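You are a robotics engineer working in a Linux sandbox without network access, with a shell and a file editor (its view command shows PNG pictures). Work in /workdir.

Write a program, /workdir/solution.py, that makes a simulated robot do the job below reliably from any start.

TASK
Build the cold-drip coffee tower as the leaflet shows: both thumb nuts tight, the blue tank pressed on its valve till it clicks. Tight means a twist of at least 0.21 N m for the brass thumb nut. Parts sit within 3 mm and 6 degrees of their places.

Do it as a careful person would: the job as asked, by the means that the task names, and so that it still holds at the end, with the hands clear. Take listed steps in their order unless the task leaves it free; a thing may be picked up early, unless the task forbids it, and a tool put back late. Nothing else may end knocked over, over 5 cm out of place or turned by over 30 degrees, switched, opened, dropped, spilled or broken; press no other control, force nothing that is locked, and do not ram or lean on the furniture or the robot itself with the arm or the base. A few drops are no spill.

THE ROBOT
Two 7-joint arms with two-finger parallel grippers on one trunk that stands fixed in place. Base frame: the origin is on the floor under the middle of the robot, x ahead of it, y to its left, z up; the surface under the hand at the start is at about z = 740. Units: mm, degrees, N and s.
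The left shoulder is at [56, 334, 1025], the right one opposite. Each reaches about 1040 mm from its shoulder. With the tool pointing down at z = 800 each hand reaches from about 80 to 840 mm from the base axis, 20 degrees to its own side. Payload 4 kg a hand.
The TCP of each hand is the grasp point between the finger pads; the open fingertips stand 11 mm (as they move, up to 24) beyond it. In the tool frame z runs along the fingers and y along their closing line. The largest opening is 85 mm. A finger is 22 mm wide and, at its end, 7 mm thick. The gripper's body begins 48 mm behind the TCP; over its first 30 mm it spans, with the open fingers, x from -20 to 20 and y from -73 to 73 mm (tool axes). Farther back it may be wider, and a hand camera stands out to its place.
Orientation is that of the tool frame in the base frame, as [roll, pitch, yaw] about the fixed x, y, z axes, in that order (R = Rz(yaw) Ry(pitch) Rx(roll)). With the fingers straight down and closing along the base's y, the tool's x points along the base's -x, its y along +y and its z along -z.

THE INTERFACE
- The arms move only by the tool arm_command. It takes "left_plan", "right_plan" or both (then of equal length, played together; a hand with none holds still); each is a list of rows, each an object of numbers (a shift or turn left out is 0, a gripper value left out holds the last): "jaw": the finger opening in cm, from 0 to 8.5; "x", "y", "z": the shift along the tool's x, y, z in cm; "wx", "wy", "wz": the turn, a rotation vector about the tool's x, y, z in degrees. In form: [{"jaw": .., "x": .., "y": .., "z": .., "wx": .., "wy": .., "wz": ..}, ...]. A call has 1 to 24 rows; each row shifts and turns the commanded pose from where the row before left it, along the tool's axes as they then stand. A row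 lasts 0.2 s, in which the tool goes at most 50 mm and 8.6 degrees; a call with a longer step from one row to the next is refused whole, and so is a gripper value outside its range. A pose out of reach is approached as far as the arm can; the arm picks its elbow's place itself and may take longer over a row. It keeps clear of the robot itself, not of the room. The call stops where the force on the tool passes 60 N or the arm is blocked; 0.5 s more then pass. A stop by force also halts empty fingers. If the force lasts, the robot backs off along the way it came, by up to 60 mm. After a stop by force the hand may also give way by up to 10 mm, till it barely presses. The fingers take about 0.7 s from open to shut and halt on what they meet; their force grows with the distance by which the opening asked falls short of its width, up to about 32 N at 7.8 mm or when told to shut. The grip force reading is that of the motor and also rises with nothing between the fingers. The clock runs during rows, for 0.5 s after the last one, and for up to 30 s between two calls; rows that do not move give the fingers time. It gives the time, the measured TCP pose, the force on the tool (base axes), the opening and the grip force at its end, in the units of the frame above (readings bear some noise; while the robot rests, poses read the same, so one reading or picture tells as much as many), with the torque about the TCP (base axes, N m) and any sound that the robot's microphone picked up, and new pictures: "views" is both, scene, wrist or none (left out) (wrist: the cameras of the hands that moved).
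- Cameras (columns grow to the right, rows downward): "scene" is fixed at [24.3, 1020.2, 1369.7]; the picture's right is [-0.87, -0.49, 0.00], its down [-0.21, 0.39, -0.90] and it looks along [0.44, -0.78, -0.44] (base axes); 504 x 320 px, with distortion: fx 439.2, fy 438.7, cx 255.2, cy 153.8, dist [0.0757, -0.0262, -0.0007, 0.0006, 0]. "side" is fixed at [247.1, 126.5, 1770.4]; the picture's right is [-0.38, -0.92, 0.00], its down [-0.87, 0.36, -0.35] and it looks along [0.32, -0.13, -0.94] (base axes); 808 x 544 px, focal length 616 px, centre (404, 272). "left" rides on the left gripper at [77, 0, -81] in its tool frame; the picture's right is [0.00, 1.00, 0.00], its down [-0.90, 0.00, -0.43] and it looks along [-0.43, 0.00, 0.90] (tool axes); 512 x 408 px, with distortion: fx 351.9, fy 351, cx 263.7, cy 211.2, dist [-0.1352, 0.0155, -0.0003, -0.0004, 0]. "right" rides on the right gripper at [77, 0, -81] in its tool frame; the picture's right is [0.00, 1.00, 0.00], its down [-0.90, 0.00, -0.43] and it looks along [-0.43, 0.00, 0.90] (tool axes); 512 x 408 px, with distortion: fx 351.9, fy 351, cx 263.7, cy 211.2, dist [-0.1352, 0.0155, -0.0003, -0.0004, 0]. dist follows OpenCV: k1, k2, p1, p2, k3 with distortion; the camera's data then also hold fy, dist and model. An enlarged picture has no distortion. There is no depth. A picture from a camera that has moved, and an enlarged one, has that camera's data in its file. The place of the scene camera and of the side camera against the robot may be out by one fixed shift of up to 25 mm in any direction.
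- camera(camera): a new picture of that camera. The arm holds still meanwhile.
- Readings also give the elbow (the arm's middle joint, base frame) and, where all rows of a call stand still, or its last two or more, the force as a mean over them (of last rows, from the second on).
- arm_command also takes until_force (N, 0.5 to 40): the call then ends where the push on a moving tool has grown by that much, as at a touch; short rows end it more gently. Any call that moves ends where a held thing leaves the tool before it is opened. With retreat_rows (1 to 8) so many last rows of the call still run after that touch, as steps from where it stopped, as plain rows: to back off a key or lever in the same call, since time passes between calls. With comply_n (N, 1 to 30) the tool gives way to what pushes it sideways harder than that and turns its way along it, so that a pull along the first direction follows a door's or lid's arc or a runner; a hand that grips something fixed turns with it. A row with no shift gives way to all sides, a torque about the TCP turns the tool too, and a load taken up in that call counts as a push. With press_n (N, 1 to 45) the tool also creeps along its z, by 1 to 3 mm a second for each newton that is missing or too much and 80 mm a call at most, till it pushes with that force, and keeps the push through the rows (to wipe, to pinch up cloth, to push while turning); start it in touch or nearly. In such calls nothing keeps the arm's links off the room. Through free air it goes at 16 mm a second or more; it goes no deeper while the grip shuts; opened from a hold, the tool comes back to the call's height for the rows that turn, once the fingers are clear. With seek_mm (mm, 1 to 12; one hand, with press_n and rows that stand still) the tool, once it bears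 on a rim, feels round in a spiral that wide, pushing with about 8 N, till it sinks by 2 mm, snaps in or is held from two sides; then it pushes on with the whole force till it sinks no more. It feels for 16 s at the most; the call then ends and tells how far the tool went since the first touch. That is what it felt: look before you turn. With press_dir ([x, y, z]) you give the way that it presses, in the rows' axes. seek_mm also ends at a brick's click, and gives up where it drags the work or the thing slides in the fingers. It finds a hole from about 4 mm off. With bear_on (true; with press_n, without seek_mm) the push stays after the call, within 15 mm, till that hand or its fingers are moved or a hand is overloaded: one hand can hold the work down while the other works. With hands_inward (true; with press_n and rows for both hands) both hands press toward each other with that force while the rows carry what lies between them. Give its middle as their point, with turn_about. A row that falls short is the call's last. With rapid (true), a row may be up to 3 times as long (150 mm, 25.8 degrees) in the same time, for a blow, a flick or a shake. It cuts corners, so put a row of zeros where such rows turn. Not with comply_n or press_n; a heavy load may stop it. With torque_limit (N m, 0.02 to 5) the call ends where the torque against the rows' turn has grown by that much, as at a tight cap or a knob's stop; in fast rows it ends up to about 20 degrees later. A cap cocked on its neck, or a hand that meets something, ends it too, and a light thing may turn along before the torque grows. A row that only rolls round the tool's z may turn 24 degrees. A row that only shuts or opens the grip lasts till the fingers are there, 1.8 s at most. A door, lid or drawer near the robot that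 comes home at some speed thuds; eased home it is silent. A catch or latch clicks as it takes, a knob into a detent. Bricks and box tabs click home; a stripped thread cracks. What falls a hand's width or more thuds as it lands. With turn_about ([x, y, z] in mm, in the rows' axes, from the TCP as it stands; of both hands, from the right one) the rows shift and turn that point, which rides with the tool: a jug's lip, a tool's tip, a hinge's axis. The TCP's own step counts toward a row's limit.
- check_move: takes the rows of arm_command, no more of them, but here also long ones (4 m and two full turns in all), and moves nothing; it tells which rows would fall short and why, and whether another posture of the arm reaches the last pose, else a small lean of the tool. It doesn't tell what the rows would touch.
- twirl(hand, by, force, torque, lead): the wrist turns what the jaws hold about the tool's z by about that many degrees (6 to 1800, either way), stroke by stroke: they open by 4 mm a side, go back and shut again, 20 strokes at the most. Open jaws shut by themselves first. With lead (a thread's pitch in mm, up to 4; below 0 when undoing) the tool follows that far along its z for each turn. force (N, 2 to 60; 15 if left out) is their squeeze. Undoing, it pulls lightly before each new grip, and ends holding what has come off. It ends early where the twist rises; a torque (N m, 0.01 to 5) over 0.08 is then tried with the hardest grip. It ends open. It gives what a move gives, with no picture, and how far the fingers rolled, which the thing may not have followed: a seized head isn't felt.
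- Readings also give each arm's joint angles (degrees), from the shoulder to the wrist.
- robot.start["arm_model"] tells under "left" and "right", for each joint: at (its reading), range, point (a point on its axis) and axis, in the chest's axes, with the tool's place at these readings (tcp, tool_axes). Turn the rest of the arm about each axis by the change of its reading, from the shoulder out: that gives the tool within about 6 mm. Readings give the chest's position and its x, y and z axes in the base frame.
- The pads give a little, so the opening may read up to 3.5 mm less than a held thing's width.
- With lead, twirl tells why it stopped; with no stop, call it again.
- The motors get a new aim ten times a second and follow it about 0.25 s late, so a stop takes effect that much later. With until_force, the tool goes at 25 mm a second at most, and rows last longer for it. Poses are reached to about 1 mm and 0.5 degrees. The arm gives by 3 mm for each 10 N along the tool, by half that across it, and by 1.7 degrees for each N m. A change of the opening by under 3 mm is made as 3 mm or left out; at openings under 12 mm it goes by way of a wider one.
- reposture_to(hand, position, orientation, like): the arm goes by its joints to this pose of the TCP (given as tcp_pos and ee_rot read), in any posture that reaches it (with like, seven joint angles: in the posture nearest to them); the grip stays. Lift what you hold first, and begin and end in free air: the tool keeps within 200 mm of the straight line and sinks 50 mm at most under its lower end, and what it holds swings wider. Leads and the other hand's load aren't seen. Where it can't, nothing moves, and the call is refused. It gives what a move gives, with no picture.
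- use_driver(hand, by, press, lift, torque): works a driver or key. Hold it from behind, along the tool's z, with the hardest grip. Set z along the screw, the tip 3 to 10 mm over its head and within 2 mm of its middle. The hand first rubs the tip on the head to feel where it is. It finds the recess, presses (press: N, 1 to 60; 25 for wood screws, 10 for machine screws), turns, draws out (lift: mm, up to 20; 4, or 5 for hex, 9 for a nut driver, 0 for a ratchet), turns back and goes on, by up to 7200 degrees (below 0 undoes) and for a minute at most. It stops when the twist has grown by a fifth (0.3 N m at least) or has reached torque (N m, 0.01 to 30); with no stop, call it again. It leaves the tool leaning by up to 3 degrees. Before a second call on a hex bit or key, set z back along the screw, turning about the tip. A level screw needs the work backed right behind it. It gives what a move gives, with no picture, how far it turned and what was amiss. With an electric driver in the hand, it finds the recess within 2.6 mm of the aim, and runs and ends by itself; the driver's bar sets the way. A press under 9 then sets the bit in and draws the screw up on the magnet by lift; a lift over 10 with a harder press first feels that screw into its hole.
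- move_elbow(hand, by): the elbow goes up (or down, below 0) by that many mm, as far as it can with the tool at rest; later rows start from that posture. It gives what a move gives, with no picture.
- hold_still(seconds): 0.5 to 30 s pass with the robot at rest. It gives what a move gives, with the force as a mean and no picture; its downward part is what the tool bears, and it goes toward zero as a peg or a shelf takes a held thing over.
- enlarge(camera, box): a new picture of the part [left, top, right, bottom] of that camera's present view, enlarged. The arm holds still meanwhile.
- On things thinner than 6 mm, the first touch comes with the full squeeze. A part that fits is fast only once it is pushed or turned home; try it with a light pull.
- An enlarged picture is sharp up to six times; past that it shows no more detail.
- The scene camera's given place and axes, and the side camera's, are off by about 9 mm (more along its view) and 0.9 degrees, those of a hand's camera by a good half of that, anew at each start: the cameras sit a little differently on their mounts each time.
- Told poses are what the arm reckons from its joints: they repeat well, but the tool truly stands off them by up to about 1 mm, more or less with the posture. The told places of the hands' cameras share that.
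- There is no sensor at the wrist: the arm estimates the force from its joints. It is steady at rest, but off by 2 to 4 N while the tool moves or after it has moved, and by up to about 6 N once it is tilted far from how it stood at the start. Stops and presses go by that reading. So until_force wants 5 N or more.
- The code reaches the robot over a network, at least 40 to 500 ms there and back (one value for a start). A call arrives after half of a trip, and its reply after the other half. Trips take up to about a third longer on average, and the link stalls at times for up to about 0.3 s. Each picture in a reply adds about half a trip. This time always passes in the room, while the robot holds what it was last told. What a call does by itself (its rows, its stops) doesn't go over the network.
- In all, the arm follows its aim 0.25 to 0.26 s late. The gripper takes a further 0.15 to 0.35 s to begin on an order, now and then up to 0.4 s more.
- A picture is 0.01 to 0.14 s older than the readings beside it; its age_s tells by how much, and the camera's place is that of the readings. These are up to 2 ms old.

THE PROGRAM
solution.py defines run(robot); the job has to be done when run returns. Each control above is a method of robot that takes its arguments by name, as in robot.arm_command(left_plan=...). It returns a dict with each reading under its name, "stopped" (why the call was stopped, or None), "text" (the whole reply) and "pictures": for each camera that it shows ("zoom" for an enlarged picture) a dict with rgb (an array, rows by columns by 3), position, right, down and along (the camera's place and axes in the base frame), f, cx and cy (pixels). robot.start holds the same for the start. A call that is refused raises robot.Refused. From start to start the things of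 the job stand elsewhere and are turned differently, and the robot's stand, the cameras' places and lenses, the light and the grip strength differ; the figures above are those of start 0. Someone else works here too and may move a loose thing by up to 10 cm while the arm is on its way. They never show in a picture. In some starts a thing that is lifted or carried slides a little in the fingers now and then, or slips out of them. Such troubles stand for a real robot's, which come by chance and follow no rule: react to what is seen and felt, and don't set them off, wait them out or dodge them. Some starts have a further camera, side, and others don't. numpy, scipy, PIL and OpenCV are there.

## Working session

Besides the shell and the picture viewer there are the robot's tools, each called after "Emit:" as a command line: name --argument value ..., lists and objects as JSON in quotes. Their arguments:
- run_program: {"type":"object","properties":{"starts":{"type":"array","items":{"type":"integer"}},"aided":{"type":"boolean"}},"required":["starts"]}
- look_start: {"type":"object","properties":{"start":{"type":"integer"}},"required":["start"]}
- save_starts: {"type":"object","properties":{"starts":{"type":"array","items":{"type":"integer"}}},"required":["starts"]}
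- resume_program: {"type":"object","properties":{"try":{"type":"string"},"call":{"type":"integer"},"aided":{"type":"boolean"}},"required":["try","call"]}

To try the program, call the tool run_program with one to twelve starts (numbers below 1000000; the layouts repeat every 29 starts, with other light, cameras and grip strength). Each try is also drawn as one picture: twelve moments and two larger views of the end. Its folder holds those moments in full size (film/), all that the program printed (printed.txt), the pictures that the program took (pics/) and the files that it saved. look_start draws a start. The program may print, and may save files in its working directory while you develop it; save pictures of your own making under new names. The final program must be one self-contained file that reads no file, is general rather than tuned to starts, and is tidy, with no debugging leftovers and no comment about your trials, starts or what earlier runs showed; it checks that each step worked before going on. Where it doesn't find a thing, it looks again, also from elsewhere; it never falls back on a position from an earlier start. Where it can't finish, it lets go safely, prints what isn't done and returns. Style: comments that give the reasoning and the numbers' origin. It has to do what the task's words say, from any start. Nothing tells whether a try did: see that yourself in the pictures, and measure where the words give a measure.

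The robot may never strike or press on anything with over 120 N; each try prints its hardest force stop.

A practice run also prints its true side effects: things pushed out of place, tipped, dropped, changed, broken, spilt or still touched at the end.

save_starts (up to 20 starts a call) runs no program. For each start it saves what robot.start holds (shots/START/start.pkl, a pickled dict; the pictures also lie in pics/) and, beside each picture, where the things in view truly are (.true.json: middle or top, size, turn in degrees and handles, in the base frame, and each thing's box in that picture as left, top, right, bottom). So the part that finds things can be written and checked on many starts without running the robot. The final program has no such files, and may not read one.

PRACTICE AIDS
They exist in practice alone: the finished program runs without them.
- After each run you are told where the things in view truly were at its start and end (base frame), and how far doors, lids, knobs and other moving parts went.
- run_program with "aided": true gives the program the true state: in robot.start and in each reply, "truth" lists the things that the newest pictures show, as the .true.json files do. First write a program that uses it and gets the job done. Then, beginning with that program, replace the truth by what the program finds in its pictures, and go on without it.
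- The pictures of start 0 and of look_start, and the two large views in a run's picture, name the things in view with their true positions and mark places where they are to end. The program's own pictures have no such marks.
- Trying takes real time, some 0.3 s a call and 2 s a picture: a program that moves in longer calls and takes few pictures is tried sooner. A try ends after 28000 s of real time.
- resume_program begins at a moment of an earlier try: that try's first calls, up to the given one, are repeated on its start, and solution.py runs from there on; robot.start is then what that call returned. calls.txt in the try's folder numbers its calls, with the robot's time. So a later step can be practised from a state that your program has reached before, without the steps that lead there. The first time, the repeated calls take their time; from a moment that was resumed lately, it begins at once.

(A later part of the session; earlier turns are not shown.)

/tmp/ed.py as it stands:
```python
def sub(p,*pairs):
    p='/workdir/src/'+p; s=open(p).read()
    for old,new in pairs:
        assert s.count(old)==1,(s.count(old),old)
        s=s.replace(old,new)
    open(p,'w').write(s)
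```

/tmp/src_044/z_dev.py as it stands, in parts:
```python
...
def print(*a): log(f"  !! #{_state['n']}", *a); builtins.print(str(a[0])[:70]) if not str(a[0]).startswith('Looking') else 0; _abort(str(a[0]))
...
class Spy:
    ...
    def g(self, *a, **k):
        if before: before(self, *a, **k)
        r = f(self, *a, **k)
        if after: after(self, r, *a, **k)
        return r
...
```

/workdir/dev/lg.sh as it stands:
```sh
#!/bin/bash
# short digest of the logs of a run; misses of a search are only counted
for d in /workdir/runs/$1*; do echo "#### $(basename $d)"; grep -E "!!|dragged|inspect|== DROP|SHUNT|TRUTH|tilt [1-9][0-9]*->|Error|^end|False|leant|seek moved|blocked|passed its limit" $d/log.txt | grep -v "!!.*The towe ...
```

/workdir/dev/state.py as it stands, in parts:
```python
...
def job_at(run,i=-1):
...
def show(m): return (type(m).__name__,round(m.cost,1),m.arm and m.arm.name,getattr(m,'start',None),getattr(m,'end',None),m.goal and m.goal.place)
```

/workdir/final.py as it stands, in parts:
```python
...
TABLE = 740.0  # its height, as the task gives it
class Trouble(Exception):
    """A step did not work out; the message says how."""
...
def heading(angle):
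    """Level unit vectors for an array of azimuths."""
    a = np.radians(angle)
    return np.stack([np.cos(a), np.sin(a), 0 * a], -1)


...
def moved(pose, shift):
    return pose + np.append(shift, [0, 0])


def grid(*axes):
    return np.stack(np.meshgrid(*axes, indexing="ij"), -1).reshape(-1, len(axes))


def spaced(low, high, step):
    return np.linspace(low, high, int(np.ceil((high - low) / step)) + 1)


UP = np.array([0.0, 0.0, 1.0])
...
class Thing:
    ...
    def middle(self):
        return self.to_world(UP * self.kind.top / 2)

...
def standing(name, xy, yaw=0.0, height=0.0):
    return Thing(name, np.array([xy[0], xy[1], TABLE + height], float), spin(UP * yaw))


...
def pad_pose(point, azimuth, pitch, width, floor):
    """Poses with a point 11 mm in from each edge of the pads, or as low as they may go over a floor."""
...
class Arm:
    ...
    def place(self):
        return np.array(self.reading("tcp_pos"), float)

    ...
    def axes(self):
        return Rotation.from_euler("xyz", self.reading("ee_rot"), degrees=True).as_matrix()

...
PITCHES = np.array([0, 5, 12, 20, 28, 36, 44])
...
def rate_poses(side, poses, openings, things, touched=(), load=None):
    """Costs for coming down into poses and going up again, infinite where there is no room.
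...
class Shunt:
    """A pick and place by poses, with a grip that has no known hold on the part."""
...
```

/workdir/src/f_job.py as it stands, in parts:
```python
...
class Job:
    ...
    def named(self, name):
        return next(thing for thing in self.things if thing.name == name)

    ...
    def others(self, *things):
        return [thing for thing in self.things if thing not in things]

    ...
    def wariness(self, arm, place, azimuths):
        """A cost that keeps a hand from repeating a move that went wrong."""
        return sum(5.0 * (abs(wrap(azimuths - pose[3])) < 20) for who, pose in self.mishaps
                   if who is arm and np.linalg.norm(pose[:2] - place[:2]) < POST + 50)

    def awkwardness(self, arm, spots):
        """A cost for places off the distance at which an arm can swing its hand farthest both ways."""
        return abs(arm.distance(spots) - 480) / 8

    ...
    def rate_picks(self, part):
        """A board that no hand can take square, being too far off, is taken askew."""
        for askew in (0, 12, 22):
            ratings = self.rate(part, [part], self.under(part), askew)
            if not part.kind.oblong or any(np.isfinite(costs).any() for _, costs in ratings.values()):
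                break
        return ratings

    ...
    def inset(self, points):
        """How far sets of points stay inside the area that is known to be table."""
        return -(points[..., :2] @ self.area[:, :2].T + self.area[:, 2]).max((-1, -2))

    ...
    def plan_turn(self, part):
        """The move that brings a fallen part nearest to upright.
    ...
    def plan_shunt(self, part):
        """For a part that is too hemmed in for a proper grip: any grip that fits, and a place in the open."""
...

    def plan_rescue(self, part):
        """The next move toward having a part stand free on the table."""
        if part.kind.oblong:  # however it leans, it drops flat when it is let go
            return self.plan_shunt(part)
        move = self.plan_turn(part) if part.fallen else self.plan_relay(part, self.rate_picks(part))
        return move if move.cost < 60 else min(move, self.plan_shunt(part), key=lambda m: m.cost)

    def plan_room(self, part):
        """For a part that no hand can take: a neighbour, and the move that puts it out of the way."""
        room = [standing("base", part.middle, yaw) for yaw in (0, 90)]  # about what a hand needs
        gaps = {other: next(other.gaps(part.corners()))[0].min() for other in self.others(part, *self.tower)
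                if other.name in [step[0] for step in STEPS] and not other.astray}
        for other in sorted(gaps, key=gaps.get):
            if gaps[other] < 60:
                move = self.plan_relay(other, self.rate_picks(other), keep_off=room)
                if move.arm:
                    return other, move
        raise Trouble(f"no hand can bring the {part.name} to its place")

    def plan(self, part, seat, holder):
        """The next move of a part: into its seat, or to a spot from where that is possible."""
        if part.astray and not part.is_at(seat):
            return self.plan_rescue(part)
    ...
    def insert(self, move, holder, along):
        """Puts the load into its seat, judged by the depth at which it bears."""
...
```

Emit:
run_program --starts '[164,176,177,179,180,183,187,188,191,192,215,219]' --aided true

```text
start 164: the program ran to its end; ended at 1202 s after 535 calls; force stops 0; side effects: none; picture: runs/046_start164/film.png
truly, at the start (base frame, mm): tower base middle [557.0, -62.0, 849.0], turned -97.0 degrees; clear carafe middle [514.0, 165.0, 770.0], turned -33.0 degrees; black funnel middle [440.0, 80.0, 748.0], turned -92.0 degrees; dark shelf board middle [667.0, 188.0, 746.0], turned -77.0 degrees; amber grounds cup middle [719.0, 3.0, 767.0], turned -81.0 degrees; mesh filter middle [378.0, 257.0, 761.0], turned -142.0 degrees; white drip spreader middle [495.0, 259.0, 747.0], turned 63.0 degrees; pale shelf board middle [605.0, -426.0, 746.0], turned -118.0 degrees; steel drip valve middle [729.0, -307.0, 761.0], turned -103.0 degrees; wooden tank lid middle [677.0, -102.0, 752.0], turned 115.0 degrees; brass thumb nut middle [449.0, -29.0, 747.0], turned -124.0 degrees; brass thumb nut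 middle [471.0, -531.0, 747.0], turned -115.0 degrees; blue water tank middle [431.0, -119.0, 773.0], turned -122.0 degrees
truly, at the end (base frame, mm): tower base middle [557.0, -62.0, 849.0], turned -97.0 degrees; clear carafe middle [557.0, -61.0, 792.0], turned -40.0 degrees; black funnel middle [557.0, -62.0, 822.0], turned -91.0 degrees; dark shelf board middle [556.0, -62.0, 858.0], turned -97.0 degrees; amber grounds cup middle [556.0, -62.0, 869.0], turned -117.0 degrees; mesh filter middle [557.0, -62.0, 866.0], turned -172.0 degrees; white drip spreader middle [557.0, -62.0, 896.0], turned 41.0 degrees; pale shelf board middle [558.0, -61.0, 942.0], turned -97.0 degrees; steel drip valve middle [558.0, -61.0, 947.0], turned -72.0 degrees; wooden tank lid middle [558.0, -61.0, 1023.0], turned 123.0 degrees; brass thumb nut middle [548.0, -131.0, 955.0], turned 164.0 degrees; brass thumb nut middle [565.0, 8.0, 955.0], turned -96.0 degrees; blue water tank middle [558.0, -61.0, 985.0], turned -167.0 degrees
The tower stands, with both nuts tight and the tank clicked home.

start 176: the program ran to its end; ended at 939 s after 473 calls; force stops 0; side effects: none; picture: runs/046_start176/film.png
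truly, at the start (base frame, mm): tower base middle [562.0, -55.0, 849.0], turned -178.0 degrees; clear carafe middle [612.0, 89.0, 770.0], turned -109.0 degrees; black funnel middle [438.0, 160.0, 748.0], turned -136.0 degrees; dark shelf board middle [441.0, 350.0, 746.0], turned -55.0 degrees; amber grounds cup middle [736.0, 33.0, 767.0], turned 9.0 degrees; mesh filter middle [672.0, 412.0, 761.0], turned -87.0 degrees; white drip spreader middle [740.0, 234.0, 747.0], turned 143.0 degrees; pale shelf board middle [561.0, -244.0, 746.0], turned -94.0 degrees; steel drip valve middle [651.0, -344.0, 761.0], turned 80.0 degrees; wooden tank lid middle [733.0, -68.0, 752.0], turned -115.0 degrees; brass thumb nut middle [747.0, -283.0, 747.0], turned -55.0 degrees; brass thumb nut middle [394.0, -106.0, 747.0], turned 145.0 degrees; blue water tank middle [674.0, -227.0, 773.0], turned 0.0 degrees
truly, at the end (base frame, mm): tower base middle [562.0, -55.0, 849.0], turned -178.0 degrees; clear carafe middle [562.0, -54.0, 792.0], turned -115.0 degrees; black funnel middle [562.0, -54.0, 822.0], turned -150.0 degrees; dark shelf board middle [562.0, -55.0, 858.0], turned 2.0 degrees; amber grounds cup middle [703.0, -28.0, 767.0], turned -43.0 degrees; mesh filter middle [672.0, 412.0, 761.0], turned -87.0 degrees; white drip spreader middle [740.0, 234.0, 747.0], turned 143.0 degrees; pale shelf board middle [561.0, -244.0, 746.0], turned -94.0 degrees; steel drip valve middle [651.0, -344.0, 761.0], turned 80.0 degrees; wooden tank lid middle [733.0, -68.0, 752.0], turned -115.0 degrees; brass thumb nut middle [747.0, -283.0, 747.0], turned -55.0 degrees; brass thumb nut middle [394.0, -106.0, 747.0], turned 145.0 degrees; blue water tank middle [674.0, -227.0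, 773.0], turned 0.0 degrees
Starting afresh: no hand can bring the cup to its place.
Starting afresh: no hand can bring the cup to its place.
Starting afresh: no hand can bring the cup to its place.
Starting afresh: no hand can bring the cup to its place.
Not done: cup, filter, spreader, pale board, nut, nut, valve, tank, li

start 177: the program ran to its end; ended at 1496 s after 626 calls; force stops 0; side effects: none; picture: runs/046_start177/film.png
truly, at the start (base frame, mm): tower base middle [695.0, 56.0, 849.0], turned -100.0 degrees; clear carafe middle [519.0, 274.0, 770.0], turned 103.0 degrees; black funnel middle [530.0, 401.0, 748.0], turned -78.0 degrees; dark shelf board middle [674.0, 449.0, 746.0], turned -104.0 degrees; amber grounds cup middle [511.0, 88.0, 767.0], turned -23.0 degrees; mesh filter middle [821.0, 295.0, 761.0], turned -82.0 degrees; white drip spreader middle [673.0, 246.0, 747.0], turned -157.0 degrees; pale shelf board middle [562.0, -77.0, 746.0], turned -98.0 degrees; steel drip valve middle [773.0, -310.0, 761.0], turned 127.0 degrees; wooden tank lid middle [687.0, -231.0, 752.0], turned 28.0 degrees; brass thumb nut middle [602.0, -247.0, 747.0], turned 35.0 degrees; brass thumb nut middle [485.0, -34.0, 747.0], turned 82.0 degrees; blue water tank middle [719.0, -121.0, 773.0], turned -32.0 degrees
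truly, at the end (base frame, mm): tower base middle [636.0, 81.0, 849.0], turned -137.0 degrees; clear carafe middle [637.0, 81.0, 792.0], turned 131.0 degrees; black funnel middle [638.0, 80.0, 822.0], turned -72.0 degrees; dark shelf board middle [637.0, 80.0, 858.0], turned -137.0 degrees; amber grounds cup middle [637.0, 80.0, 869.0], turned -25.0 degrees; mesh filter middle [636.0, 79.0, 866.0], turned -92.0 degrees; white drip spreader middle [636.0, 79.0, 896.0], turned -115.0 degrees; pale shelf board middle [637.0, 81.0, 942.0], turned 43.0 degrees; steel drip valve middle [637.0, 81.0, 947.0], turned 155.0 degrees; wooden tank lid middle [638.0, 80.0, 1023.0], turned 49.0 degrees; brass thumb nut middle [687.0, 129.0, 955.0], turned 35.0 degrees; brass thumb nut middle [586.0, 33.0, 955.0], turned 81.0 degrees; blue water tank middle [637.0, 81.0, 985.0], turned -19.0 degrees
The tower stands, with both nuts tight and the tank clicked home.

start 179: the program ran to its end; ended at 1436 s after 675 calls; force stops 0; side effects: none; picture: runs/046_start179/film.png
truly, at the start (base frame, mm): tower base middle [729.0, -75.0, 849.0], turned 180.0 degrees; clear carafe middle [838.0, 141.0, 770.0], turned -10.0 degrees; black funnel middle [541.0, 9.0, 748.0], turned 120.0 degrees; dark shelf board middle [695.0, 179.0, 746.0], turned -22.0 degrees; amber grounds cup middle [526.0, 236.0, 767.0], turned -177.0 degrees; mesh filter middle [472.0, 130.0, 761.0], turned -81.0 degrees; white drip spreader middle [634.0, 69.0, 747.0], turned -78.0 degrees; pale shelf board middle [802.0, -294.0, 746.0], turned -96.0 degrees; steel drip valve middle [527.0, -234.0, 761.0], turned 20.0 degrees; wooden tank lid middle [691.0, -353.0, 752.0],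 turned 132.0 degrees; brass thumb nut middle [594.0, -123.0, 747.0], turned 96.0 degrees; brass thumb nut middle [587.0, -366.0, 747.0], turned -19.0 degrees; blue water tank middle [707.0, -580.0, 773.0], turned -176.0 degrees
truly, at the end (base frame, mm): tower base middle [587.0, -89.0, 849.0], turned -174.0 degrees; clear carafe middle [588.0, -89.0, 792.0], turned -26.0 degrees; black funnel middle [589.0, -88.0, 822.0], turned 89.0 degrees; dark shelf board middle [588.0, -88.0, 858.0], turned 6.0 degrees; amber grounds cup middle [587.0, -88.0, 869.0], turned 166.0 degrees; mesh filter middle [587.0, -88.0, 866.0], turned -107.0 degrees; white drip spreader middle [586.0, -88.0, 896.0], turned -87.0 degrees; pale shelf board middle [587.0, -88.0, 942.0], turned -174.0 degrees; steel drip valve middle [587.0, -89.0, 947.0], turned 25.0 degrees; wooden tank lid middle [588.0, -89.0, 1023.0], turned 153.0 degrees; brass thumb nut middle [518.0, -96.0, 955.0], turned 133.0 degrees; brass thumb nut middle [657.0, -81.0, 955.0], turned -34.0 degrees; blue water tank middle [587.0, -89.0, 985.0], turned -126.0 degrees
The tower stands, with both nuts tight and the tank clicked home.

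start 180: the program ran to its end; ended at 1639 s after 624 calls; force stops 0; side effects: none; picture: runs/046_start180/film.png
truly, at the start (base frame, mm): tower base middle [648.0, -9.0, 849.0], turned -152.0 degrees; clear carafe middle [487.0, 72.0, 770.0], turned -180.0 degrees; black funnel middle [470.0, 248.0, 748.0], turned 84.0 degrees; dark shelf board middle [572.0, 210.0, 746.0], turned -101.0 degrees; amber grounds cup middle [405.0, 60.0, 767.0], turned 96.0 degrees; mesh filter middle [701.0, 210.0, 761.0], turned -84.0 degrees; white drip spreader middle [713.0, 295.0, 747.0], turned -145.0 degrees; pale shelf board middle [548.0, -226.0, 746.0], turned -146.0 degrees; steel drip valve middle [632.0, -353.0, 761.0], turned -74.0 degrees; wooden tank lid middle [472.0, -83.0, 752.0], turned -75.0 degrees; brass thumb nut middle [391.0, -5.0, 747.0], turned -75.0 degrees; brass thumb nut middle [378.0, -78.0, 747.0], turned 99.0 degrees; blue water tank middle [460.0, -373.0, 773.0], turned -121.0 degrees; leaflet middle [912.0, -65.0, 873.0], turned -95.0 degrees
truly, at the end (base frame, mm): tower base middle [617.0, 33.0, 849.0], turned -122.0 degrees; clear carafe middle [617.0, 33.0, 792.0], turned 126.0 degrees; black funnel middle [617.0, 33.0, 822.0], turned 24.0 degrees; dark shelf board middle [616.0, 33.0, 858.0], turned -122.0 degrees; amber grounds cup middle [618.0, 33.0, 869.0], turned 71.0 degrees; mesh filter middle [618.0, 33.0, 866.0], turned -148.0 degrees; white drip spreader middle [618.0, 33.0, 896.0], turned 154.0 degrees; pale shelf board middle [617.0, 32.0, 942.0], turned -122.0 degrees; steel drip valve middle [618.0, 32.0, 947.0], turned -45.0 degrees; wooden tank lid middle [617.0, 32.0, 1023.0],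 turned -54.0 degrees; brass thumb nut middle [580.0, -26.0, 955.0], turned -61.0 degrees; brass thumb nut middle [653.0, 93.0, 955.0], turned 115.0 degrees; blue water tank middle [618.0, 32.0, 985.0], turned -123.0 degrees
The tower stands, with both nuts tight and the tank clicked home.

start 183: the program ran to its end; ended at 1223 s after 524 calls; force stops 0; side effects: none; picture: runs/046_start183/film.png
truly, at the start (base frame, mm): tower base middle [617.0, -44.0, 849.0], turned 10.0 degrees; clear carafe middle [427.0, 61.0, 770.0], turned -87.0 degrees; black funnel middle [728.0, 458.0, 748.0], turned -112.0 degrees; dark shelf board middle [552.0, 423.0, 746.0], turned 105.0 degrees; amber grounds cup middle [675.0, 284.0, 767.0], turned -27.0 degrees; mesh filter middle [749.0, 136.0, 761.0], turned 150.0 degrees; white drip spreader middle [553.0, 104.0, 747.0], turned -149.0 degrees; pale shelf board middle [735.0, -210.0, 746.0], turned -166.0 degrees; steel drip valve middle [388.0, -336.0, 761.0], turned -128.0 degrees; wooden tank lid middle [656.0, -397.0, 752.0], turned 2.0 degrees; brass thumb nut middle [455.0, -27.0, 747.0], turned -40.0 degrees; brass thumb nut middle [468.0, -229.0, 747.0], turned 77.0 degrees; blue water tank middle [538.0, -422.0, 773.0], turned -134.0 degrees
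truly, at the end (base frame, mm): tower base middle [579.0, -71.0, 849.0], turned 24.0 degrees; clear carafe middle [579.0, -71.0, 792.0], turned -85.0 degrees; black funnel middle [579.0, -70.0, 822.0], turned -140.0 degrees; dark shelf board middle [580.0, -71.0, 858.0], turned -156.0 degrees; amber grounds cup middle [580.0, -71.0, 869.0], turned -25.0 degrees; mesh filter middle [581.0, -72.0, 866.0], turned 146.0 degrees; white drip spreader middle [581.0, -71.0, 896.0], turned -162.0 degrees; pale shelf board middle [580.0, -71.0, 942.0], turned -156.0 degrees; steel drip valve middle [580.0, -71.0, 947.0], turned -127.0 degrees; wooden tank lid middle [580.0, -71.0, 1023.0], turned 26.0 degrees; brass thumb nut middle [516.0, -100.0, 955.0], turned -110.0 degrees; brass thumb nut middle [643.0, -42.0, 955.0], turned 67.0 degrees; blue water tank middle [580.0, -71.0, 985.0], turned -110.0 degrees
The tower stands, with both nuts tight and the tank clicked home.

start 187: the program ran to its end; ended at 1315 s after 584 calls; force stops 0; side effects: none; picture: runs/046_start187/film.png
truly, at the start (base frame, mm): tower base middle [635.0, 8.0, 849.0], turned -90.0 degrees; clear carafe middle [474.0, 146.0, 770.0], turned 36.0 degrees; black funnel middle [758.0, 281.0, 748.0], turned 176.0 degrees; dark shelf board middle [576.0, 242.0, 746.0], turned -97.0 degrees; amber grounds cup middle [506.0, 55.0, 767.0], turned -7.0 degrees; mesh filter middle [680.0, 245.0, 761.0], turned 59.0 degrees; white drip spreader middle [793.0, 49.0, 747.0], turned 45.0 degrees; pale shelf board middle [656.0, -413.0, 746.0], turned 129.0 degrees; steel drip valve middle [680.0, -201.0, 761.0], turned 46.0 degrees; wooden tank lid middle [514.0, -268.0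, 752.0], turned 80.0 degrees; brass thumb nut middle [499.0, -192.0, 747.0], turned -39.0 degrees; brass thumb nut middle [732.0, -108.0, 747.0], turned -135.0 degrees; blue water tank middle [490.0, -31.0, 773.0], turned 19.0 degrees
truly, at the end (base frame, mm): tower base middle [635.0, 8.0, 849.0], turned -90.0 degrees; clear carafe middle [635.0, 7.0, 792.0], turned 28.0 degrees; black funnel middle [635.0, 7.0, 822.0], turned 131.0 degrees; dark shelf board middle [634.0, 7.0, 858.0], turned -90.0 degrees; amber grounds cup middle [634.0, 7.0, 869.0], turned -7.0 degrees; mesh filter middle [634.0, 7.0, 866.0], turned 30.0 degrees; white drip spreader middle [635.0, 7.0, 896.0], turned 0.0 degrees; pale shelf board middle [635.0, 7.0, 942.0], turned -90.0 degrees; steel drip valve middle [635.0, 7.0, 947.0], turned 62.0 degrees; wooden tank lid middle [635.0, 7.0, 1023.0], turned 58.0 degrees; brass thumb nut middle [635.0, -62.0, 955.0], turned -103.0 degrees; brass thumb nut middle [634.0, 78.0, 955.0], turned -65.0 degrees; blue water tank middle [635.0, 7.0, 985.0], turned 5.0 degrees
The tower stands, with both nuts tight and the tank clicked home.

start 188: the program ran to its end; ended at 1331 s after 594 calls; force stops 0; side effects: none; picture: runs/046_start188/film.png
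truly, at the start (base frame, mm): tower base middle [633.0, -43.0, 849.0], turned -101.0 degrees; clear carafe middle [771.0, -125.0, 770.0], turned 162.0 degrees; black funnel middle [497.0, 9.0, 748.0], turned -87.0 degrees; dark shelf board middle [546.0, 189.0, 746.0], turned 122.0 degrees; amber grounds cup middle [765.0, 60.0, 767.0], turned -157.0 degrees; mesh filter middle [930.0, 144.0, 761.0], turned -95.0 degrees; white drip spreader middle [702.0, 240.0, 747.0], turned -154.0 degrees; pale shelf board middle [643.0, -286.0, 746.0], turned -89.0 degrees; steel drip valve middle [731.0, -423.0, 761.0], turned 162.0 degrees; wooden tank lid middle [553.0, -207.0, 752.0], turned -138.0 degrees; brass thumb nut middle [409.0, -104.0, 747.0], turned 167.0 degrees; brass thumb nut middle [444.0, -287.0, 747.0], turned -128.0 degrees; blue water tank middle [755.0, -284.0, 773.0], turned 109.0 degrees
truly, at the end (base frame, mm): tower base middle [624.0, -38.0, 849.0], turned -95.0 degrees; clear carafe middle [623.0, -38.0, 792.0], turned -166.0 degrees; black funnel middle [623.0, -38.0, 822.0], turned -84.0 degrees; dark shelf board middle [624.0, -39.0, 858.0], turned 85.0 degrees; amber grounds cup middle [623.0, -38.0, 869.0], turned 168.0 degrees; mesh filter middle [623.0, -38.0, 866.0], turned -114.0 degrees; white drip spreader middle [624.0, -38.0, 896.0], turned 164.0 degrees; pale shelf board middle [623.0, -38.0, 942.0], turned -95.0 degrees; steel drip valve middle [624.0, -38.0, 947.0], turned -165.0 degrees; wooden tank lid middle [624.0, -37.0, 1023.0], turned -113.0 degrees; brass thumb nut middle [618.0, -108.0, 955.0], turned 119.0 degrees; brass thumb nut middle [630.0, 32.0, 955.0], turned -94.0 degrees; blue water tank middle [624.0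, -38.0, 985.0], turned 134.0 degrees
The tower stands, with both nuts tight and the tank clicked home.

start 191: the program ran to its end; ended at 1590 s after 621 calls; force stops 0; side effects: none; picture: runs/046_start191/film.png
truly, at the start (base frame, mm): tower base middle [662.0, 28.0, 849.0], turned 3.0 degrees; clear carafe middle [703.0, 201.0, 770.0], turned 129.0 degrees; black funnel middle [616.0, 162.0, 748.0], turned 86.0 degrees; dark shelf board middle [469.0, 265.0, 746.0], turned -98.0 degrees; amber grounds cup middle [636.0, 366.0, 767.0], turned 169.0 degrees; mesh filter middle [455.0, 480.0, 761.0], turned 88.0 degrees; white drip spreader middle [606.0, 252.0, 747.0], turned 28.0 degrees; pale shelf board middle [550.0, -159.0, 746.0], turned -87.0 degrees; steel drip valve middle [534.0, -325.0, 761.0], turned -130.0 degrees; wooden tank lid middle [671.0, -169.0, 752.0], turned -156.0 degrees; brass thumb nut middle [431.0, -138.0, 747.0], turned 123.0 degrees; brass thumb nut middle [751.0, -265.0, 747.0], turned -90.0 degrees; blue water tank middle [449.0, 26.0, 773.0], turned -143.0 degrees
truly, at the end (base frame, mm): tower base middle [564.0, 20.0, 849.0], turned 4.0 degrees; clear carafe middle [564.0, 20.0, 792.0], turned 117.0 degrees; black funnel middle [564.0, 19.0, 822.0], turned 83.0 degrees; dark shelf board middle [564.0, 20.0, 858.0], turned 4.0 degrees; amber grounds cup middle [564.0, 19.0, 869.0], turned 143.0 degrees; mesh filter middle [563.0, 18.0, 866.0], turned 46.0 degrees; white drip spreader middle [564.0, 19.0, 896.0], turned 8.0 degrees; pale shelf board middle [564.0, 20.0, 942.0], turned 4.0 degrees; steel drip valve middle [564.0, 19.0, 947.0], turned -111.0 degrees; wooden tank lid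 middle [564.0, 19.0, 1023.0], turned -138.0 degrees; brass thumb nut middle [494.0, 15.0, 955.0], turned 138.0 degrees; brass thumb nut middle [634.0, 24.0, 955.0], turned -55.0 degrees; blue water tank middle [564.0, 19.0, 985.0], turned -132.0 degrees
The tower stands, with both nuts tight and the tank clicked home.

start 192: the program ran to its end; ended at 1478 s after 610 calls; force stops 0; side effects: none; picture: runs/046_start192/film.png
truly, at the start (base frame, mm): tower base middle [635.0, 5.0, 849.0], turned 66.0 degrees; clear carafe middle [424.0, 63.0, 770.0], turned -176.0 degrees; black funnel middle [471.0, -22.0, 748.0], turned -31.0 degrees; dark shelf board middle [521.0, 255.0, 746.0], turned 6.0 degrees; amber grounds cup middle [780.0, -243.0, 767.0], turned -81.0 degrees; mesh filter middle [776.0, 8.0, 761.0], turned -62.0 degrees; white drip spreader middle [753.0, 201.0, 747.0], turned 96.0 degrees; pale shelf board middle [665.0, -338.0, 746.0], turned 85.0 degrees; steel drip valve middle [638.0, -510.0, 761.0], turned 23.0 degrees; wooden tank lid middle [560.0, -171.0, 752.0], turned 166.0 degrees; brass thumb nut middle [822.0, -323.0, 747.0], turned -152.0 degrees; brass thumb nut middle [429.0, -247.0, 747.0], turned 153.0 degrees; blue water tank middle [465.0, -139.0, 773.0], turned -13.0 degrees
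truly, at the end (base frame, mm): tower base middle [619.0, 20.0, 849.0], turned 78.0 degrees; clear carafe middle [619.0, 20.0, 792.0], turned 165.0 degrees; black funnel middle [619.0, 20.0, 822.0], turned -50.0 degrees; dark shelf board middle [619.0, 20.0, 858.0], turned -102.0 degrees; amber grounds cup middle [620.0, 20.0, 869.0], turned -56.0 degrees; mesh filter middle [619.0, 20.0, 866.0], turned -88.0 degrees; white drip spreader middle [620.0, 20.0, 896.0], turned 46.0 degrees; pale shelf board middle [619.0, 20.0, 942.0], turned 78.0 degrees; steel drip valve middle [620.0, 20.0, 947.0], turned 64.0 degrees; wooden tank lid middle [620.0, 20.0, 1023.0], turned -176.0 degrees; brass thumb nut middle [633.0, 89.0, 955.0], turned -107.0 degrees; brass thumb nut middle [604.0, -48.0, 955.0], turned 122.0 degrees; blue water tank middle [620.0, 20.0, 985.0], turned 13.0 degrees
The tower stands, with both nuts tight and the tank clicked home.

start 215: the program ran to its end; ended at 1431 s after 588 calls; force stops 0; side effects: none; picture: runs/046_start215/film.png
truly, at the start (base frame, mm): tower base middle [564.0, -34.0, 849.0], turned -174.0 degrees; clear carafe middle [529.0, 193.0, 770.0], turned -166.0 degrees; black funnel middle [418.0, 157.0, 748.0], turned -89.0 degrees; dark shelf board middle [514.0, 287.0, 746.0], turned 2.0 degrees; amber grounds cup middle [615.0, 124.0, 767.0], turned -9.0 degrees; mesh filter middle [809.0, 300.0, 761.0], turned 44.0 degrees; white drip spreader middle [769.0, 390.0, 747.0], turned 4.0 degrees; pale shelf board middle [527.0, -279.0, 746.0], turned 100.0 degrees; steel drip valve middle [431.0, -168.0, 761.0], turned -55.0 degrees; wooden tank lid middle [415.0, -306.0, 752.0], turned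 -143.0 degrees; brass thumb nut middle [425.0, 79.0, 747.0], turned 24.0 degrees; brass thumb nut middle [393.0, -35.0, 747.0], turned 141.0 degrees; blue water tank middle [660.0, -164.0, 773.0], turned 26.0 degrees
truly, at the end (base frame, mm): tower base middle [564.0, -33.0, 849.0], turned -174.0 degrees; clear carafe middle [564.0, -34.0, 792.0], turned -167.0 degrees; black funnel middle [565.0, -33.0, 822.0], turned -127.0 degrees; dark shelf board middle [565.0, -33.0, 858.0], turned 7.0 degrees; amber grounds cup middle [565.0, -34.0, 869.0], turned -10.0 degrees; mesh filter middle [565.0, -33.0, 866.0], turned 7.0 degrees; white drip spreader middle [565.0, -34.0, 896.0], turned -26.0 degrees; pale shelf board middle [564.0, -33.0, 942.0], turned 6.0 degrees; steel drip valve middle [565.0, -33.0, 947.0], turned -34.0 degrees; wooden tank lid middle [565.0, -33.0, 1023.0], turned -77.0 degrees; brass thumb nut middle [634.0, -26.0, 955.0], turned -35.0 degrees; brass thumb nut middle [494.0, -41.0, 955.0], turned 46.0 degrees; blue water tank middle [565.0, -33.0, 985.0], turned 39.0 degrees
The tower stands, with both nuts tight and the tank clicked home.

start 219: the program ran to its end; ended at 1263 s after 530 calls; force stops 0; side effects: none; picture: runs/046_start219/film.png
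truly, at the start (base frame, mm): tower base middle [412.0, -13.0, 849.0], turned 103.0 degrees; clear carafe middle [426.0, 211.0, 770.0], turned 149.0 degrees; black funnel middle [569.0, 443.0, 748.0], turned -15.0 degrees; dark shelf board middle [527.0, 237.0, 746.0], turned -84.0 degrees; amber grounds cup middle [632.0, 239.0, 767.0], turned -108.0 degrees; mesh filter middle [757.0, 452.0, 761.0], turned -90.0 degrees; white drip spreader middle [822.0, 275.0, 747.0], turned 61.0 degrees; pale shelf board middle [546.0, -93.0, 746.0], turned 97.0 degrees; steel drip valve middle [521.0, -335.0, 761.0], turned 13.0 degrees; wooden tank lid middle [638.0, 75.0, 752.0], turned 103.0 degrees; brass thumb nut middle [674.0, -130.0, 747.0], turned 73.0 degrees; brass thumb nut middle [594.0, -301.0, 747.0], turned 150.0 degrees; blue water tank middle [543.0, 86.0, 773.0], turned -22.0 degrees; leaflet middle [840.0, -36.0, 873.0], turned -89.0 degrees
truly, at the end (base frame, mm): tower base middle [412.0, -13.0, 849.0], turned 103.0 degrees; clear carafe middle [412.0, -13.0, 792.0], turned 147.0 degrees; black funnel middle [412.0, -13.0, 822.0], turned -40.0 degrees; dark shelf board middle [412.0, -13.0, 858.0], turned 103.0 degrees; amber grounds cup middle [413.0, -13.0, 869.0], turned -123.0 degrees; mesh filter middle [414.0, -13.0, 866.0], turned -151.0 degrees; white drip spreader middle [413.0, -13.0, 896.0], turned 15.0 degrees; pale shelf board middle [412.0, -14.0, 942.0], turned 103.0 degrees; steel drip valve middle [413.0, -14.0, 947.0], turned 49.0 degrees; wooden tank lid middle [413.0, -14.0, 1023.0], turned 78.0 degrees; brass thumb nut middle [396.0, 55.0, 955.0], turned 90.0 degrees; brass thumb nut middle [428.0, -81.0, 955.0], turned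 166.0 degrees; blue water tank middle [413.0, -14.0, 985.0], turned -38.0 degrees
The tower stands, with both nuts tight and the tank clicked home.
```

```bash
cd /workdir; dev/lg.sh 046 150 14; grep -n "" runs/046_start176/log.txt | sed -n '/install (.cup/,$p' | cut -c1-170 | head -40; cat dev/state.py
```

```text
#### 046_start164
end 535 1201.9 267MB {}
#### 046_start176
 !! #164 SLIP
 #299 ins cup at [716 -8] m=1.42 tilt 88 err [ 0.4 -0.1 0.2] tilt 88
 TRUTH odd {'cup': [([703, -28, 767], 88)]}
 !! #299 Starting afresh: no hand can bring the cup to its place.
 #356 ins cup at [703 -28] m=1.46 tilt 88 err [ 0.4 -0.2 -0.2] tilt 88
 TRUTH odd {'cup': [([703, -28, 767], 88)]}
 !! #356 Starting afresh: no hand can bring the cup to its place.
 #413 ins cup at [703 -28] m=1.51 tilt 88 err [ 0.4 -0.1 -0.2] tilt 88
 TRUTH odd {'cup': [([703, -28, 767], 88)]}
 !! #413 Starting afresh: no hand can bring the cup to its place.
 #471 ins cup at [703 -28] m=1.52 tilt 88 err [ 0.3 -0.2 -0.2] tilt 88
 TRUTH odd {'cup': [([703, -28, 767], 88)]}
 !! #471 Starting afresh: no hand can bring the cup to its place.
 !! #473 Not done: cup, filter, spreader, pale board, nut, nut, valve, tank, lid.
#### 046_start177
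 dragged to [638 81] 43
end 626 1495.7 444MB {}
#### 046_start179
 mount left False on cup [0 0 0 0 0 0] rms [0.46 0.54 0.72] err [43.5 65.2 0 ] tilt 0
 dragged to [586 -88] 6
 !! #396 SLIP
end 675 1436 535MB {}
#### 046_start180
 dragged to [616 33] 59
 !! #136 SLIP
 !! #199 the funnel is not where it should be.
end 624 1638.9 323MB {}
#### 046_start183
 dragged to [579 -71] 24
end 524 1223 284MB {}
#### 046_start187
 mount left False on cup [0 0 0 0 0 0] rms [0.73 0.73 0.98] err [ 55.9 -16.8 0 ] tilt 0
end 584 1315.2 297MB {}
#### 046_start188
 dragged to [623 -37] 85
end 594 1331 268MB {}
#### 046_start191
 dragged to [565 21] 4
end 621 1589.7 280MB {}
#### 046_start192
 dragged to [619 22] 78
end 610 1478.4 268MB {}
#### 046_start215
 !! #115 the funnel is not where it should be.
end 588 1431 284MB {}
#### 046_start219
end 530 1263 531MB {}
58:== #229 t=429.9 install ('cup', 'dark board', 0)
59:  plan cup at [737.  34.] left pitch 12 az -15->-36 cost 5.7 
60:    #232 fit cup approach m=1.70 d=[ 0.3 -0.8  0. ] err [ 1.2 -0.2  0. ] tilt 0
61:    #235 fit cup grip m=1.61 d=[-0.1  0.   0. ] err [ 1.2 -0.2  0. ] tilt 0
62:    #242 settle left [ 0.93  0.2  -0.11]
63:    #244 fit cup grip m=1.49 d=[-0.1 -0.1  0. ] err [ 1.1 -0.2  0. ] tilt 0
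64:      #247 arm_command ['heard: thud', 'stopped in row 7 (left hand): the held thing left the tool'] F [0.4, -0.5, 0.8] [0.2, -0.07, -0.19] [687.4, 10.2, 988.6] 0.0 
65:  !! #247 Looking again: the left arm stopped on its way: stopped in row 7 (left hand): the held thing left the tool; the commanded pose is now the measured one.
66:    #251 reposture left elbow off [ 18. -52.   5.]
67:    #273 reposture left elbow off [ 24. -67.   6.]
68:    #286 reposture right elbow off [34. 86.  5.]
69:  #299 inspect cup at [716.  -8. 740.] 7s m=1.42 tilt 88 low 0.1 err [ 0.4 -0.1  0.2] tilt 88
70:  TRUTH odd {'cup': [([703.0, -28.0, 767.0], 88)]}
71:  survey #299 worst [('spreader', np.float64(1.9)), ('pale board', np.float64(1.6))] tube [array([ 450., -329.])]
72:  base err [1.2 0.6 0. ] tilt 0 dyaw -0.1
73:  !! #299 Starting afresh: no hand can bring the cup to its place.
74:Traceback (most recent call last):
75:  File "solution.py", line 2015, in build
76:  File "solution.py", line 1892, in install
77:  File "solution.py", line 1588, in plan_room
78:<run_path>.Trouble: no hand can bring the cup to its place
79:
80:    #305 reposture left elbow off [  3. -46.   5.]
81:    #306 reposture right elbow off [ 3. 45.  5.]
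82:    #330 reposture left elbow off [ 25. -69.   6.]
83:    #343 reposture right elbow off [25. 68.  6.]
84:  #356 inspect cup at [703. -28. 740.] 8s m=1.46 tilt 88 low -0.4 err [ 0.4 -0.2 -0.2] tilt 88
85:  TRUTH odd {'cup': [([703.0, -28.0, 767.0], 88)]}
86:  survey #356 worst [('spreader', np.float64(2.2)), ('filter', np.float64(1.6))] tube [array([ 450., -329.])]
87:  base err [0.6 1.1 0. ] tilt 0 dyaw -0.3
88:== #356 t=679.0 install ('cup', 'dark board', 0)
89:  !! #356 Starting afresh: no hand can bring the cup to its place.
90:Traceback (most recent call last):
91:  File "solution.py", line 2015, in build
92:  File "solution.py", line 1892, in install
93:  File "solution.py", line 1588, in plan_room
94:<run_path>.Trouble: no hand can bring the cup to its place
95:
96:    #362 reposture left elbow off [  3. -44.   5.]
97:    #363 reposture right elbow off [ 2. 42.  4.]
import sys; sys.path.insert(0,'/workdir/dev'); from rec import *
def job_at(run,i=-1):
    R=load(run); n,things,area=R['states'][i]
    j=S.Job.__new__(S.Job); j.things=[];j.tower=[];j.area=area;j.mishaps=[]
    for d in things:
        d=dict(d); b=d.pop('built'); t=S.Thing(**d); j.things.append(t)
        if b: j.tower.append(t)
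    j.arms=[]
    for name,side in(('left',1),('right',-1)):
        a=S.Arm.__new__(S.Arm); a.name=name;a.side=side;a.shoulder=S.shoulder_of(side)[:2]; j.arms.append(a)
    return j
def show(m): return (type(m).__name__,round(m.cost,1),m.arm and m.arm.name,getattr(m,'start',None),getattr(m,'end',None),m.goal and m.goal.place)
```

View /workdir/runs/046_start176/film.png

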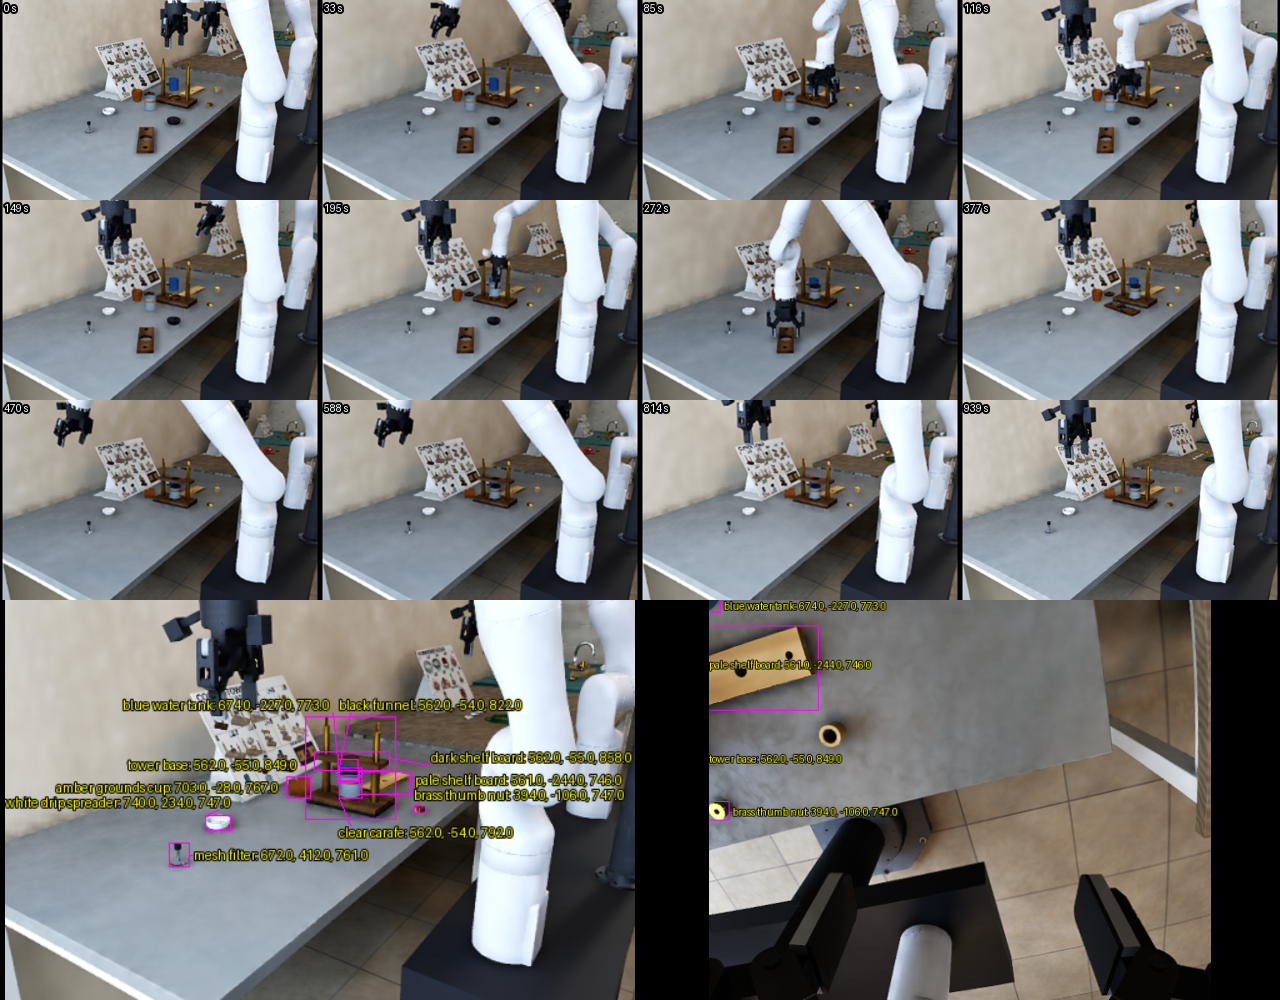

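```bash
cd /workdir; cat > /tmp/q.py <<'E'
import sys; sys.path.insert(0,'/workdir/dev')
from state import *
import time
j=job_at('046_start176')
for t in j.things: print(t.name,t.place.round(),round(t.yaw),round(t.tilt),t.middle.round())
cup=j.named('cup'); lid=j.named('lid')
print(cup.axes.round(2))
allt=list(j.things)
def tr(label,rem):
    j.things=[t for t in allt if t.name not in rem]
    t0=time.time(); print(label,show(j.plan_turn(cup)),show(j.plan_shunt(cup)),round(time.time()-t0))
tr('all',[]); tr('no lid',['lid']); tr('no leaflet',['leaflet']); tr('no lid, leaflet',['lid','leaflet'])
j.things=allt
print('lid picks',[(a.name,c.min()) for a,(az,c) in j.rate_picks(lid).items()], show(j.plan_shunt(lid)))
E
OMP_NUM_THREADS=1 timeout 500 python3 /tmp/q.py
```

```text
leaflet [ 807. -119.  740.] 4 0 [ 807. -119.  872.]
base [563. -54. 740.] 2 0 [563. -54. 849.]
carafe [563. -54. 762.] 2 0 [563. -54. 792.]
funnel [562. -54. 814.] 2 0 [562. -54. 822.]
dark board [563. -54. 852.] 2 0 [563. -54. 858.]
filter [674. 412. 740.] 0 0 [674. 412. 761.]
lid [734. -67. 740.] 0 0 [734. -67. 752.]
nut [ 394. -105.  740.] 0 0 [ 394. -105.  747.]
nut [ 747. -281.  740.] 0 0 [ 747. -281.  747.]
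pale board [ 561. -243.  740.] 86 0 [ 561. -243.  746.]
spreader [742. 234. 740.] 0 0 [742. 234. 748.]
tank [ 674. -226.  740.] 0 0 [ 674. -226.  773.]
tube [ 450. -329.  740.] 0 0 [ 450. -329.  754.]
valve [ 650. -343.  740.] 0 0 [ 650. -343.  761.]
cup [722.  -8. 766.] 47 88 [703. -28. 767.]
[[ 0.02 -0.73 -0.68]
 [ 0.02  0.68 -0.73]
 [ 1.    0.    0.03]]
all ('Move', inf, None, None, None, None) ('Shunt', inf, None, None, None, None) 1
no lid ('Move', inf, None, None, None, None) ('Shunt', inf, None, None, None, None) 0
no leaflet ('Move', inf, None, None, None, None) ('Shunt', inf, None, None, None, None) 0
no lid, leaflet ('Move', inf, None, None, None, None) ('Shunt', inf, None, None, None, None) 0
lid picks [('left', np.float64(inf)), ('right', np.float64(inf))] ('Shunt', inf, None, None, None, None)
```

```bash
cd /workdir; cp -r src /tmp/src_046; python3 - <<'E'
import sys
sys.path.insert(0,'/tmp')
from ed import sub
sub('f_job.py',
("""    def plan_rescue(self, part):
""",
'''    def plan_nudge(self, part):
        """For a part that no grip can get at, as behind the tower: a push into the open with shut fingers."""
        things, corners, best = self.others(part), part.corners(), Shunt(np.inf)
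        azimuths, pitches, heights = grid(np.arange(0, 360, 20), PITCHES[::2], [TABLE, part.middle[2] + 12]).T
        for way in heading(np.arange(0, 360, 15)):
            track = corners + spaced(0, 70, 14)[:, None, None] * way
            gaps = np.array([next(thing.gaps(track))[0].min(1) for thing in things])
            if (gaps < np.minimum(gaps[:, :1] - 2, 4)).any() or self.inset(track[-1]) < min(self.inset(corners), 0) - 30:
                continue
            behind = part.middle + (((corners - part.middle) @ way).min() - 20) * way  # a fingertip takes up 16 mm
            starts = pad_pose(behind * [1, 1, 0] + heights[:, None] * UP, azimuths, pitches, 1, TABLE + 2)
            goal = standing(part.name, part.middle + 70 * way)
            for arm in self.arms:
                costs = rate_poses(arm.side, starts, [0], self.things) + self.wariness(arm, part.middle, azimuths)
                for distance in spaced(20, 80, 20):
                    keep = np.isfinite(costs)
                    costs[keep] += rate_poses(arm.side, moved(starts[keep], distance * way), [0], things) / 4
                total = costs.min() + self.awkwardness(arm, goal.place) - min(gaps[:, -1].min(), 50)
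                if total < best.cost:
                    start = starts[costs.argmin()]
                    best = Shunt(total, arm, 0, start, moved(start, 80 * way), goal)
        return best

    def plan_rescue(self, part):
'''),
('''        """For a part that no hand can take: a neighbour, and the move that puts it out of the way."""''',
 '''        """For a part that no hand can take: a neighbour, or else the part itself, and the move that makes room."""'''),
("""                    return other, move
        raise Trouble(f"no hand can bring the {part.name} to its place")
""",
"""                    return other, move
        move = self.plan_nudge(part)
        if not move.arm:
            raise Trouble(f"no hand can bring the {part.name} to its place")
        return part, move
"""))
E
./mk.sh; cat dev/rec.py | head -30; cat > /tmp/q.py <<'E'
import sys; sys.path.insert(0,'/workdir/dev')
from state import *
import time
j=job_at('046_start176')
cup=j.named('cup'); lid=j.named('lid')
t0=time.time(); print(show(j.plan_nudge(cup)), time.time()-t0)
j.things.remove(cup)
print('lid picks',[(a.name,c.min()) for a,(az,c) in j.rate_picks(lid).items()], show(j.plan_shunt(lid)))
E
OMP_NUM_THREADS=1 timeout 500 python3 /tmp/q.py
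```

```text
import pickle,sys,glob,types,numpy as np,cv2
sys.path.insert(0,'/workdir')
import importlib, final as S
np.set_printoptions(precision=2,suppress=True,linewidth=220)
def load(run): return pickle.load(open(glob.glob(f'/workdir/runs/{run}/rec.pkl')[0],'rb'))
def view(r,mount=None):
    v=S.View.__new__(S.View); v.rgb=cv2.imdecode(r['jpg'],1); v.focal=r['f']; v.centre=r['c']; v.told_place=r['place']; v.told_axes=r['axes']; v.fields={}
    v.clear=cv2.imdecode(r['clear'],0).astype(np.float32); v.arm=types.SimpleNamespace(mount=r.get('mount',np.zeros(6)) if mount is None else mount,name=r['hand']); return v
def draw(v,things,text=''):
    im=(v.rgb*(0.6+0.4*v.clear[...,None])).astype(np.uint8)[...,::-1].copy()
    for t in things:
        for u in v.project(t.edges(v.eye)[0]):
            if abs(u).max()<3000: cv2.circle(im,tuple((u*8).round().astype(int)),8,(0,255,0),-1,cv2.LINE_AA,3)
    cv2.putText(im,text,(4,18),0,0.55,(0,0,255),2); return im
def sheet(ims,cols=4,scale=1,out='/workdir/pics/a.png'):
    ims=ims+[0*ims[0]]*(-len(ims)%cols)
    cv2.imwrite(out,cv2.resize(np.vstack([np.hstack(ims[i:i+cols]) for i in range(0,len(ims),cols)]),None,fx=scale,fy=scale,interpolation=cv2.INTER_AREA))
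if __name__=='__main__':
    ims=[]
    for a in sys.argv[1:]:
        run,ns=a.split(':'); R=load(run)
        for n in ns.split(','):
            r=[r for r in R['fits'] if r['n']==int(n)][-1]
            ims.append(draw(view(r),[S.Thing(r['name'],*r['found'])],f"{run} #{n} {r['match']:.2f}"))
    sheet(ims,4,0.9)
('Shunt', inf, None, None, None, None) 0.2606348991394043
lid picks [('left', np.float64(8.246494349245244)), ('right', np.float64(4.103069177450441))] ('Shunt', np.float64(19.2), 'right', array([732.14, -68.29, 765.52,  30.  ,  12.  ]), array([618.58,  98.9 , 765.52,  37.74,  12.  ]), array([620., 100., 740.]))
```

```bash
cd /workdir; cat > /tmp/q.py <<'E'
import sys; sys.path.insert(0,'/workdir/dev')
from state import *
from final import *
j=job_at('046_start176')
part=j.named('cup'); self=j
things, corners = self.others(part), part.corners()
azimuths, pitches, heights = grid(np.arange(0, 360, 20), PITCHES[::2], [TABLE, part.middle[2] + 12]).T
for a in range(0,360,15):
    way=heading(a)
    track = corners + spaced(0, 70, 14)[:, None, None] * way
    gaps = np.array([next(thing.gaps(track))[0].min(1) for thing in things])
    bad=[t.name for t,g in zip(things,gaps) if (g<min(g[0]-2,4)).any()]
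    behind = part.middle + (((corners - part.middle) @ way).min() - 20) * way
    starts = pad_pose(behind * [1, 1, 0] + heights[:, None] * UP, azimuths, pitches, 1, TABLE + 2)
    out=[]
    for arm in self.arms:
        c=rate_poses(arm.side, starts, [0], self.things); out.append((np.isfinite(c).sum(), np.isfinite(rate_poses(arm.side, starts, [0], [part])).sum()))
    print(a,bad,round(self.inset(track[-1])),behind.round(),out)
E
OMP_NUM_THREADS=1 timeout 500 python3 /tmp/q.py | sed 's/np.int64//g'
```

```text
0 ['leaflet', 'lid'] -44 [645. -28. 767.] [((0), (29)), ((0), (34))]
15 ['leaflet', 'lid'] -41 [648. -43. 767.] [((0), (21)), ((0), (23))]
30 ['leaflet', 'lid'] -33 [657. -55. 767.] [((0), (0)), ((0), (0))]
45 ['lid'] -22 [669. -62. 767.] [((0), (0)), ((0), (0))]
60 [] -7 [677. -74. 767.] [((0), (0)), ((0), (0))]
75 [] 10 [689. -83. 767.] [((0), (3)), ((0), (14))]
90 [] 28 [703. -86. 767.] [((0), (5)), ((8), (29))]
105 ['base'] 46 [718. -83. 767.] [((0), (2)), ((8), (15))]
120 ['base'] 63 [730. -74. 767.] [((0), (0)), ((0), (0))]
135 ['base'] 77 [737. -62. 767.] [((0), (0)), ((0), (0))]
150 ['base', 'dark board'] 88 [744. -52. 767.] [((0), (0)), ((0), (0))]
165 ['base', 'dark board'] 94 [753. -41. 767.] [((0), (0)), ((0), (0))]
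180 ['base', 'dark board'] 96 [757. -28. 767.] [((0), (0)), ((0), (0))]
195 ['base', 'dark board'] 94 [755. -14. 767.] [((0), (0)), ((0), (0))]
210 ['base', 'dark board'] 86 [748.  -2. 767.] [((0), (0)), ((0), (0))]
225 ['base', 'dark board', 'lid'] 75 [737.   6. 767.] [((0), (0)), ((0), (0))]
240 ['base', 'dark board', 'lid'] 60 [729.  16. 767.] [((0), (0)), ((0), (0))]
255 ['base', 'dark board', 'lid'] 43 [717.  23. 767.] [((0), (0)), ((0), (0))]
270 ['base', 'lid'] 25 [703.  25. 767.] [((0), (0)), ((0), (0))]
285 ['lid'] 7 [690.  22. 767.] [((0), (0)), ((0), (0))]
300 ['lid'] -10 [679.  14. 767.] [((0), (0)), ((0), (0))]
315 ['lid'] -24 [670.   5. 767.] [((0), (0)), ((0), (0))]
330 ['lid'] -35 [658.  -2. 767.] [((0), (0)), ((0), (0))]
345 ['leaflet', 'lid'] -42 [649. -14. 767.] [((0), (17)), ((0), (15))]
```

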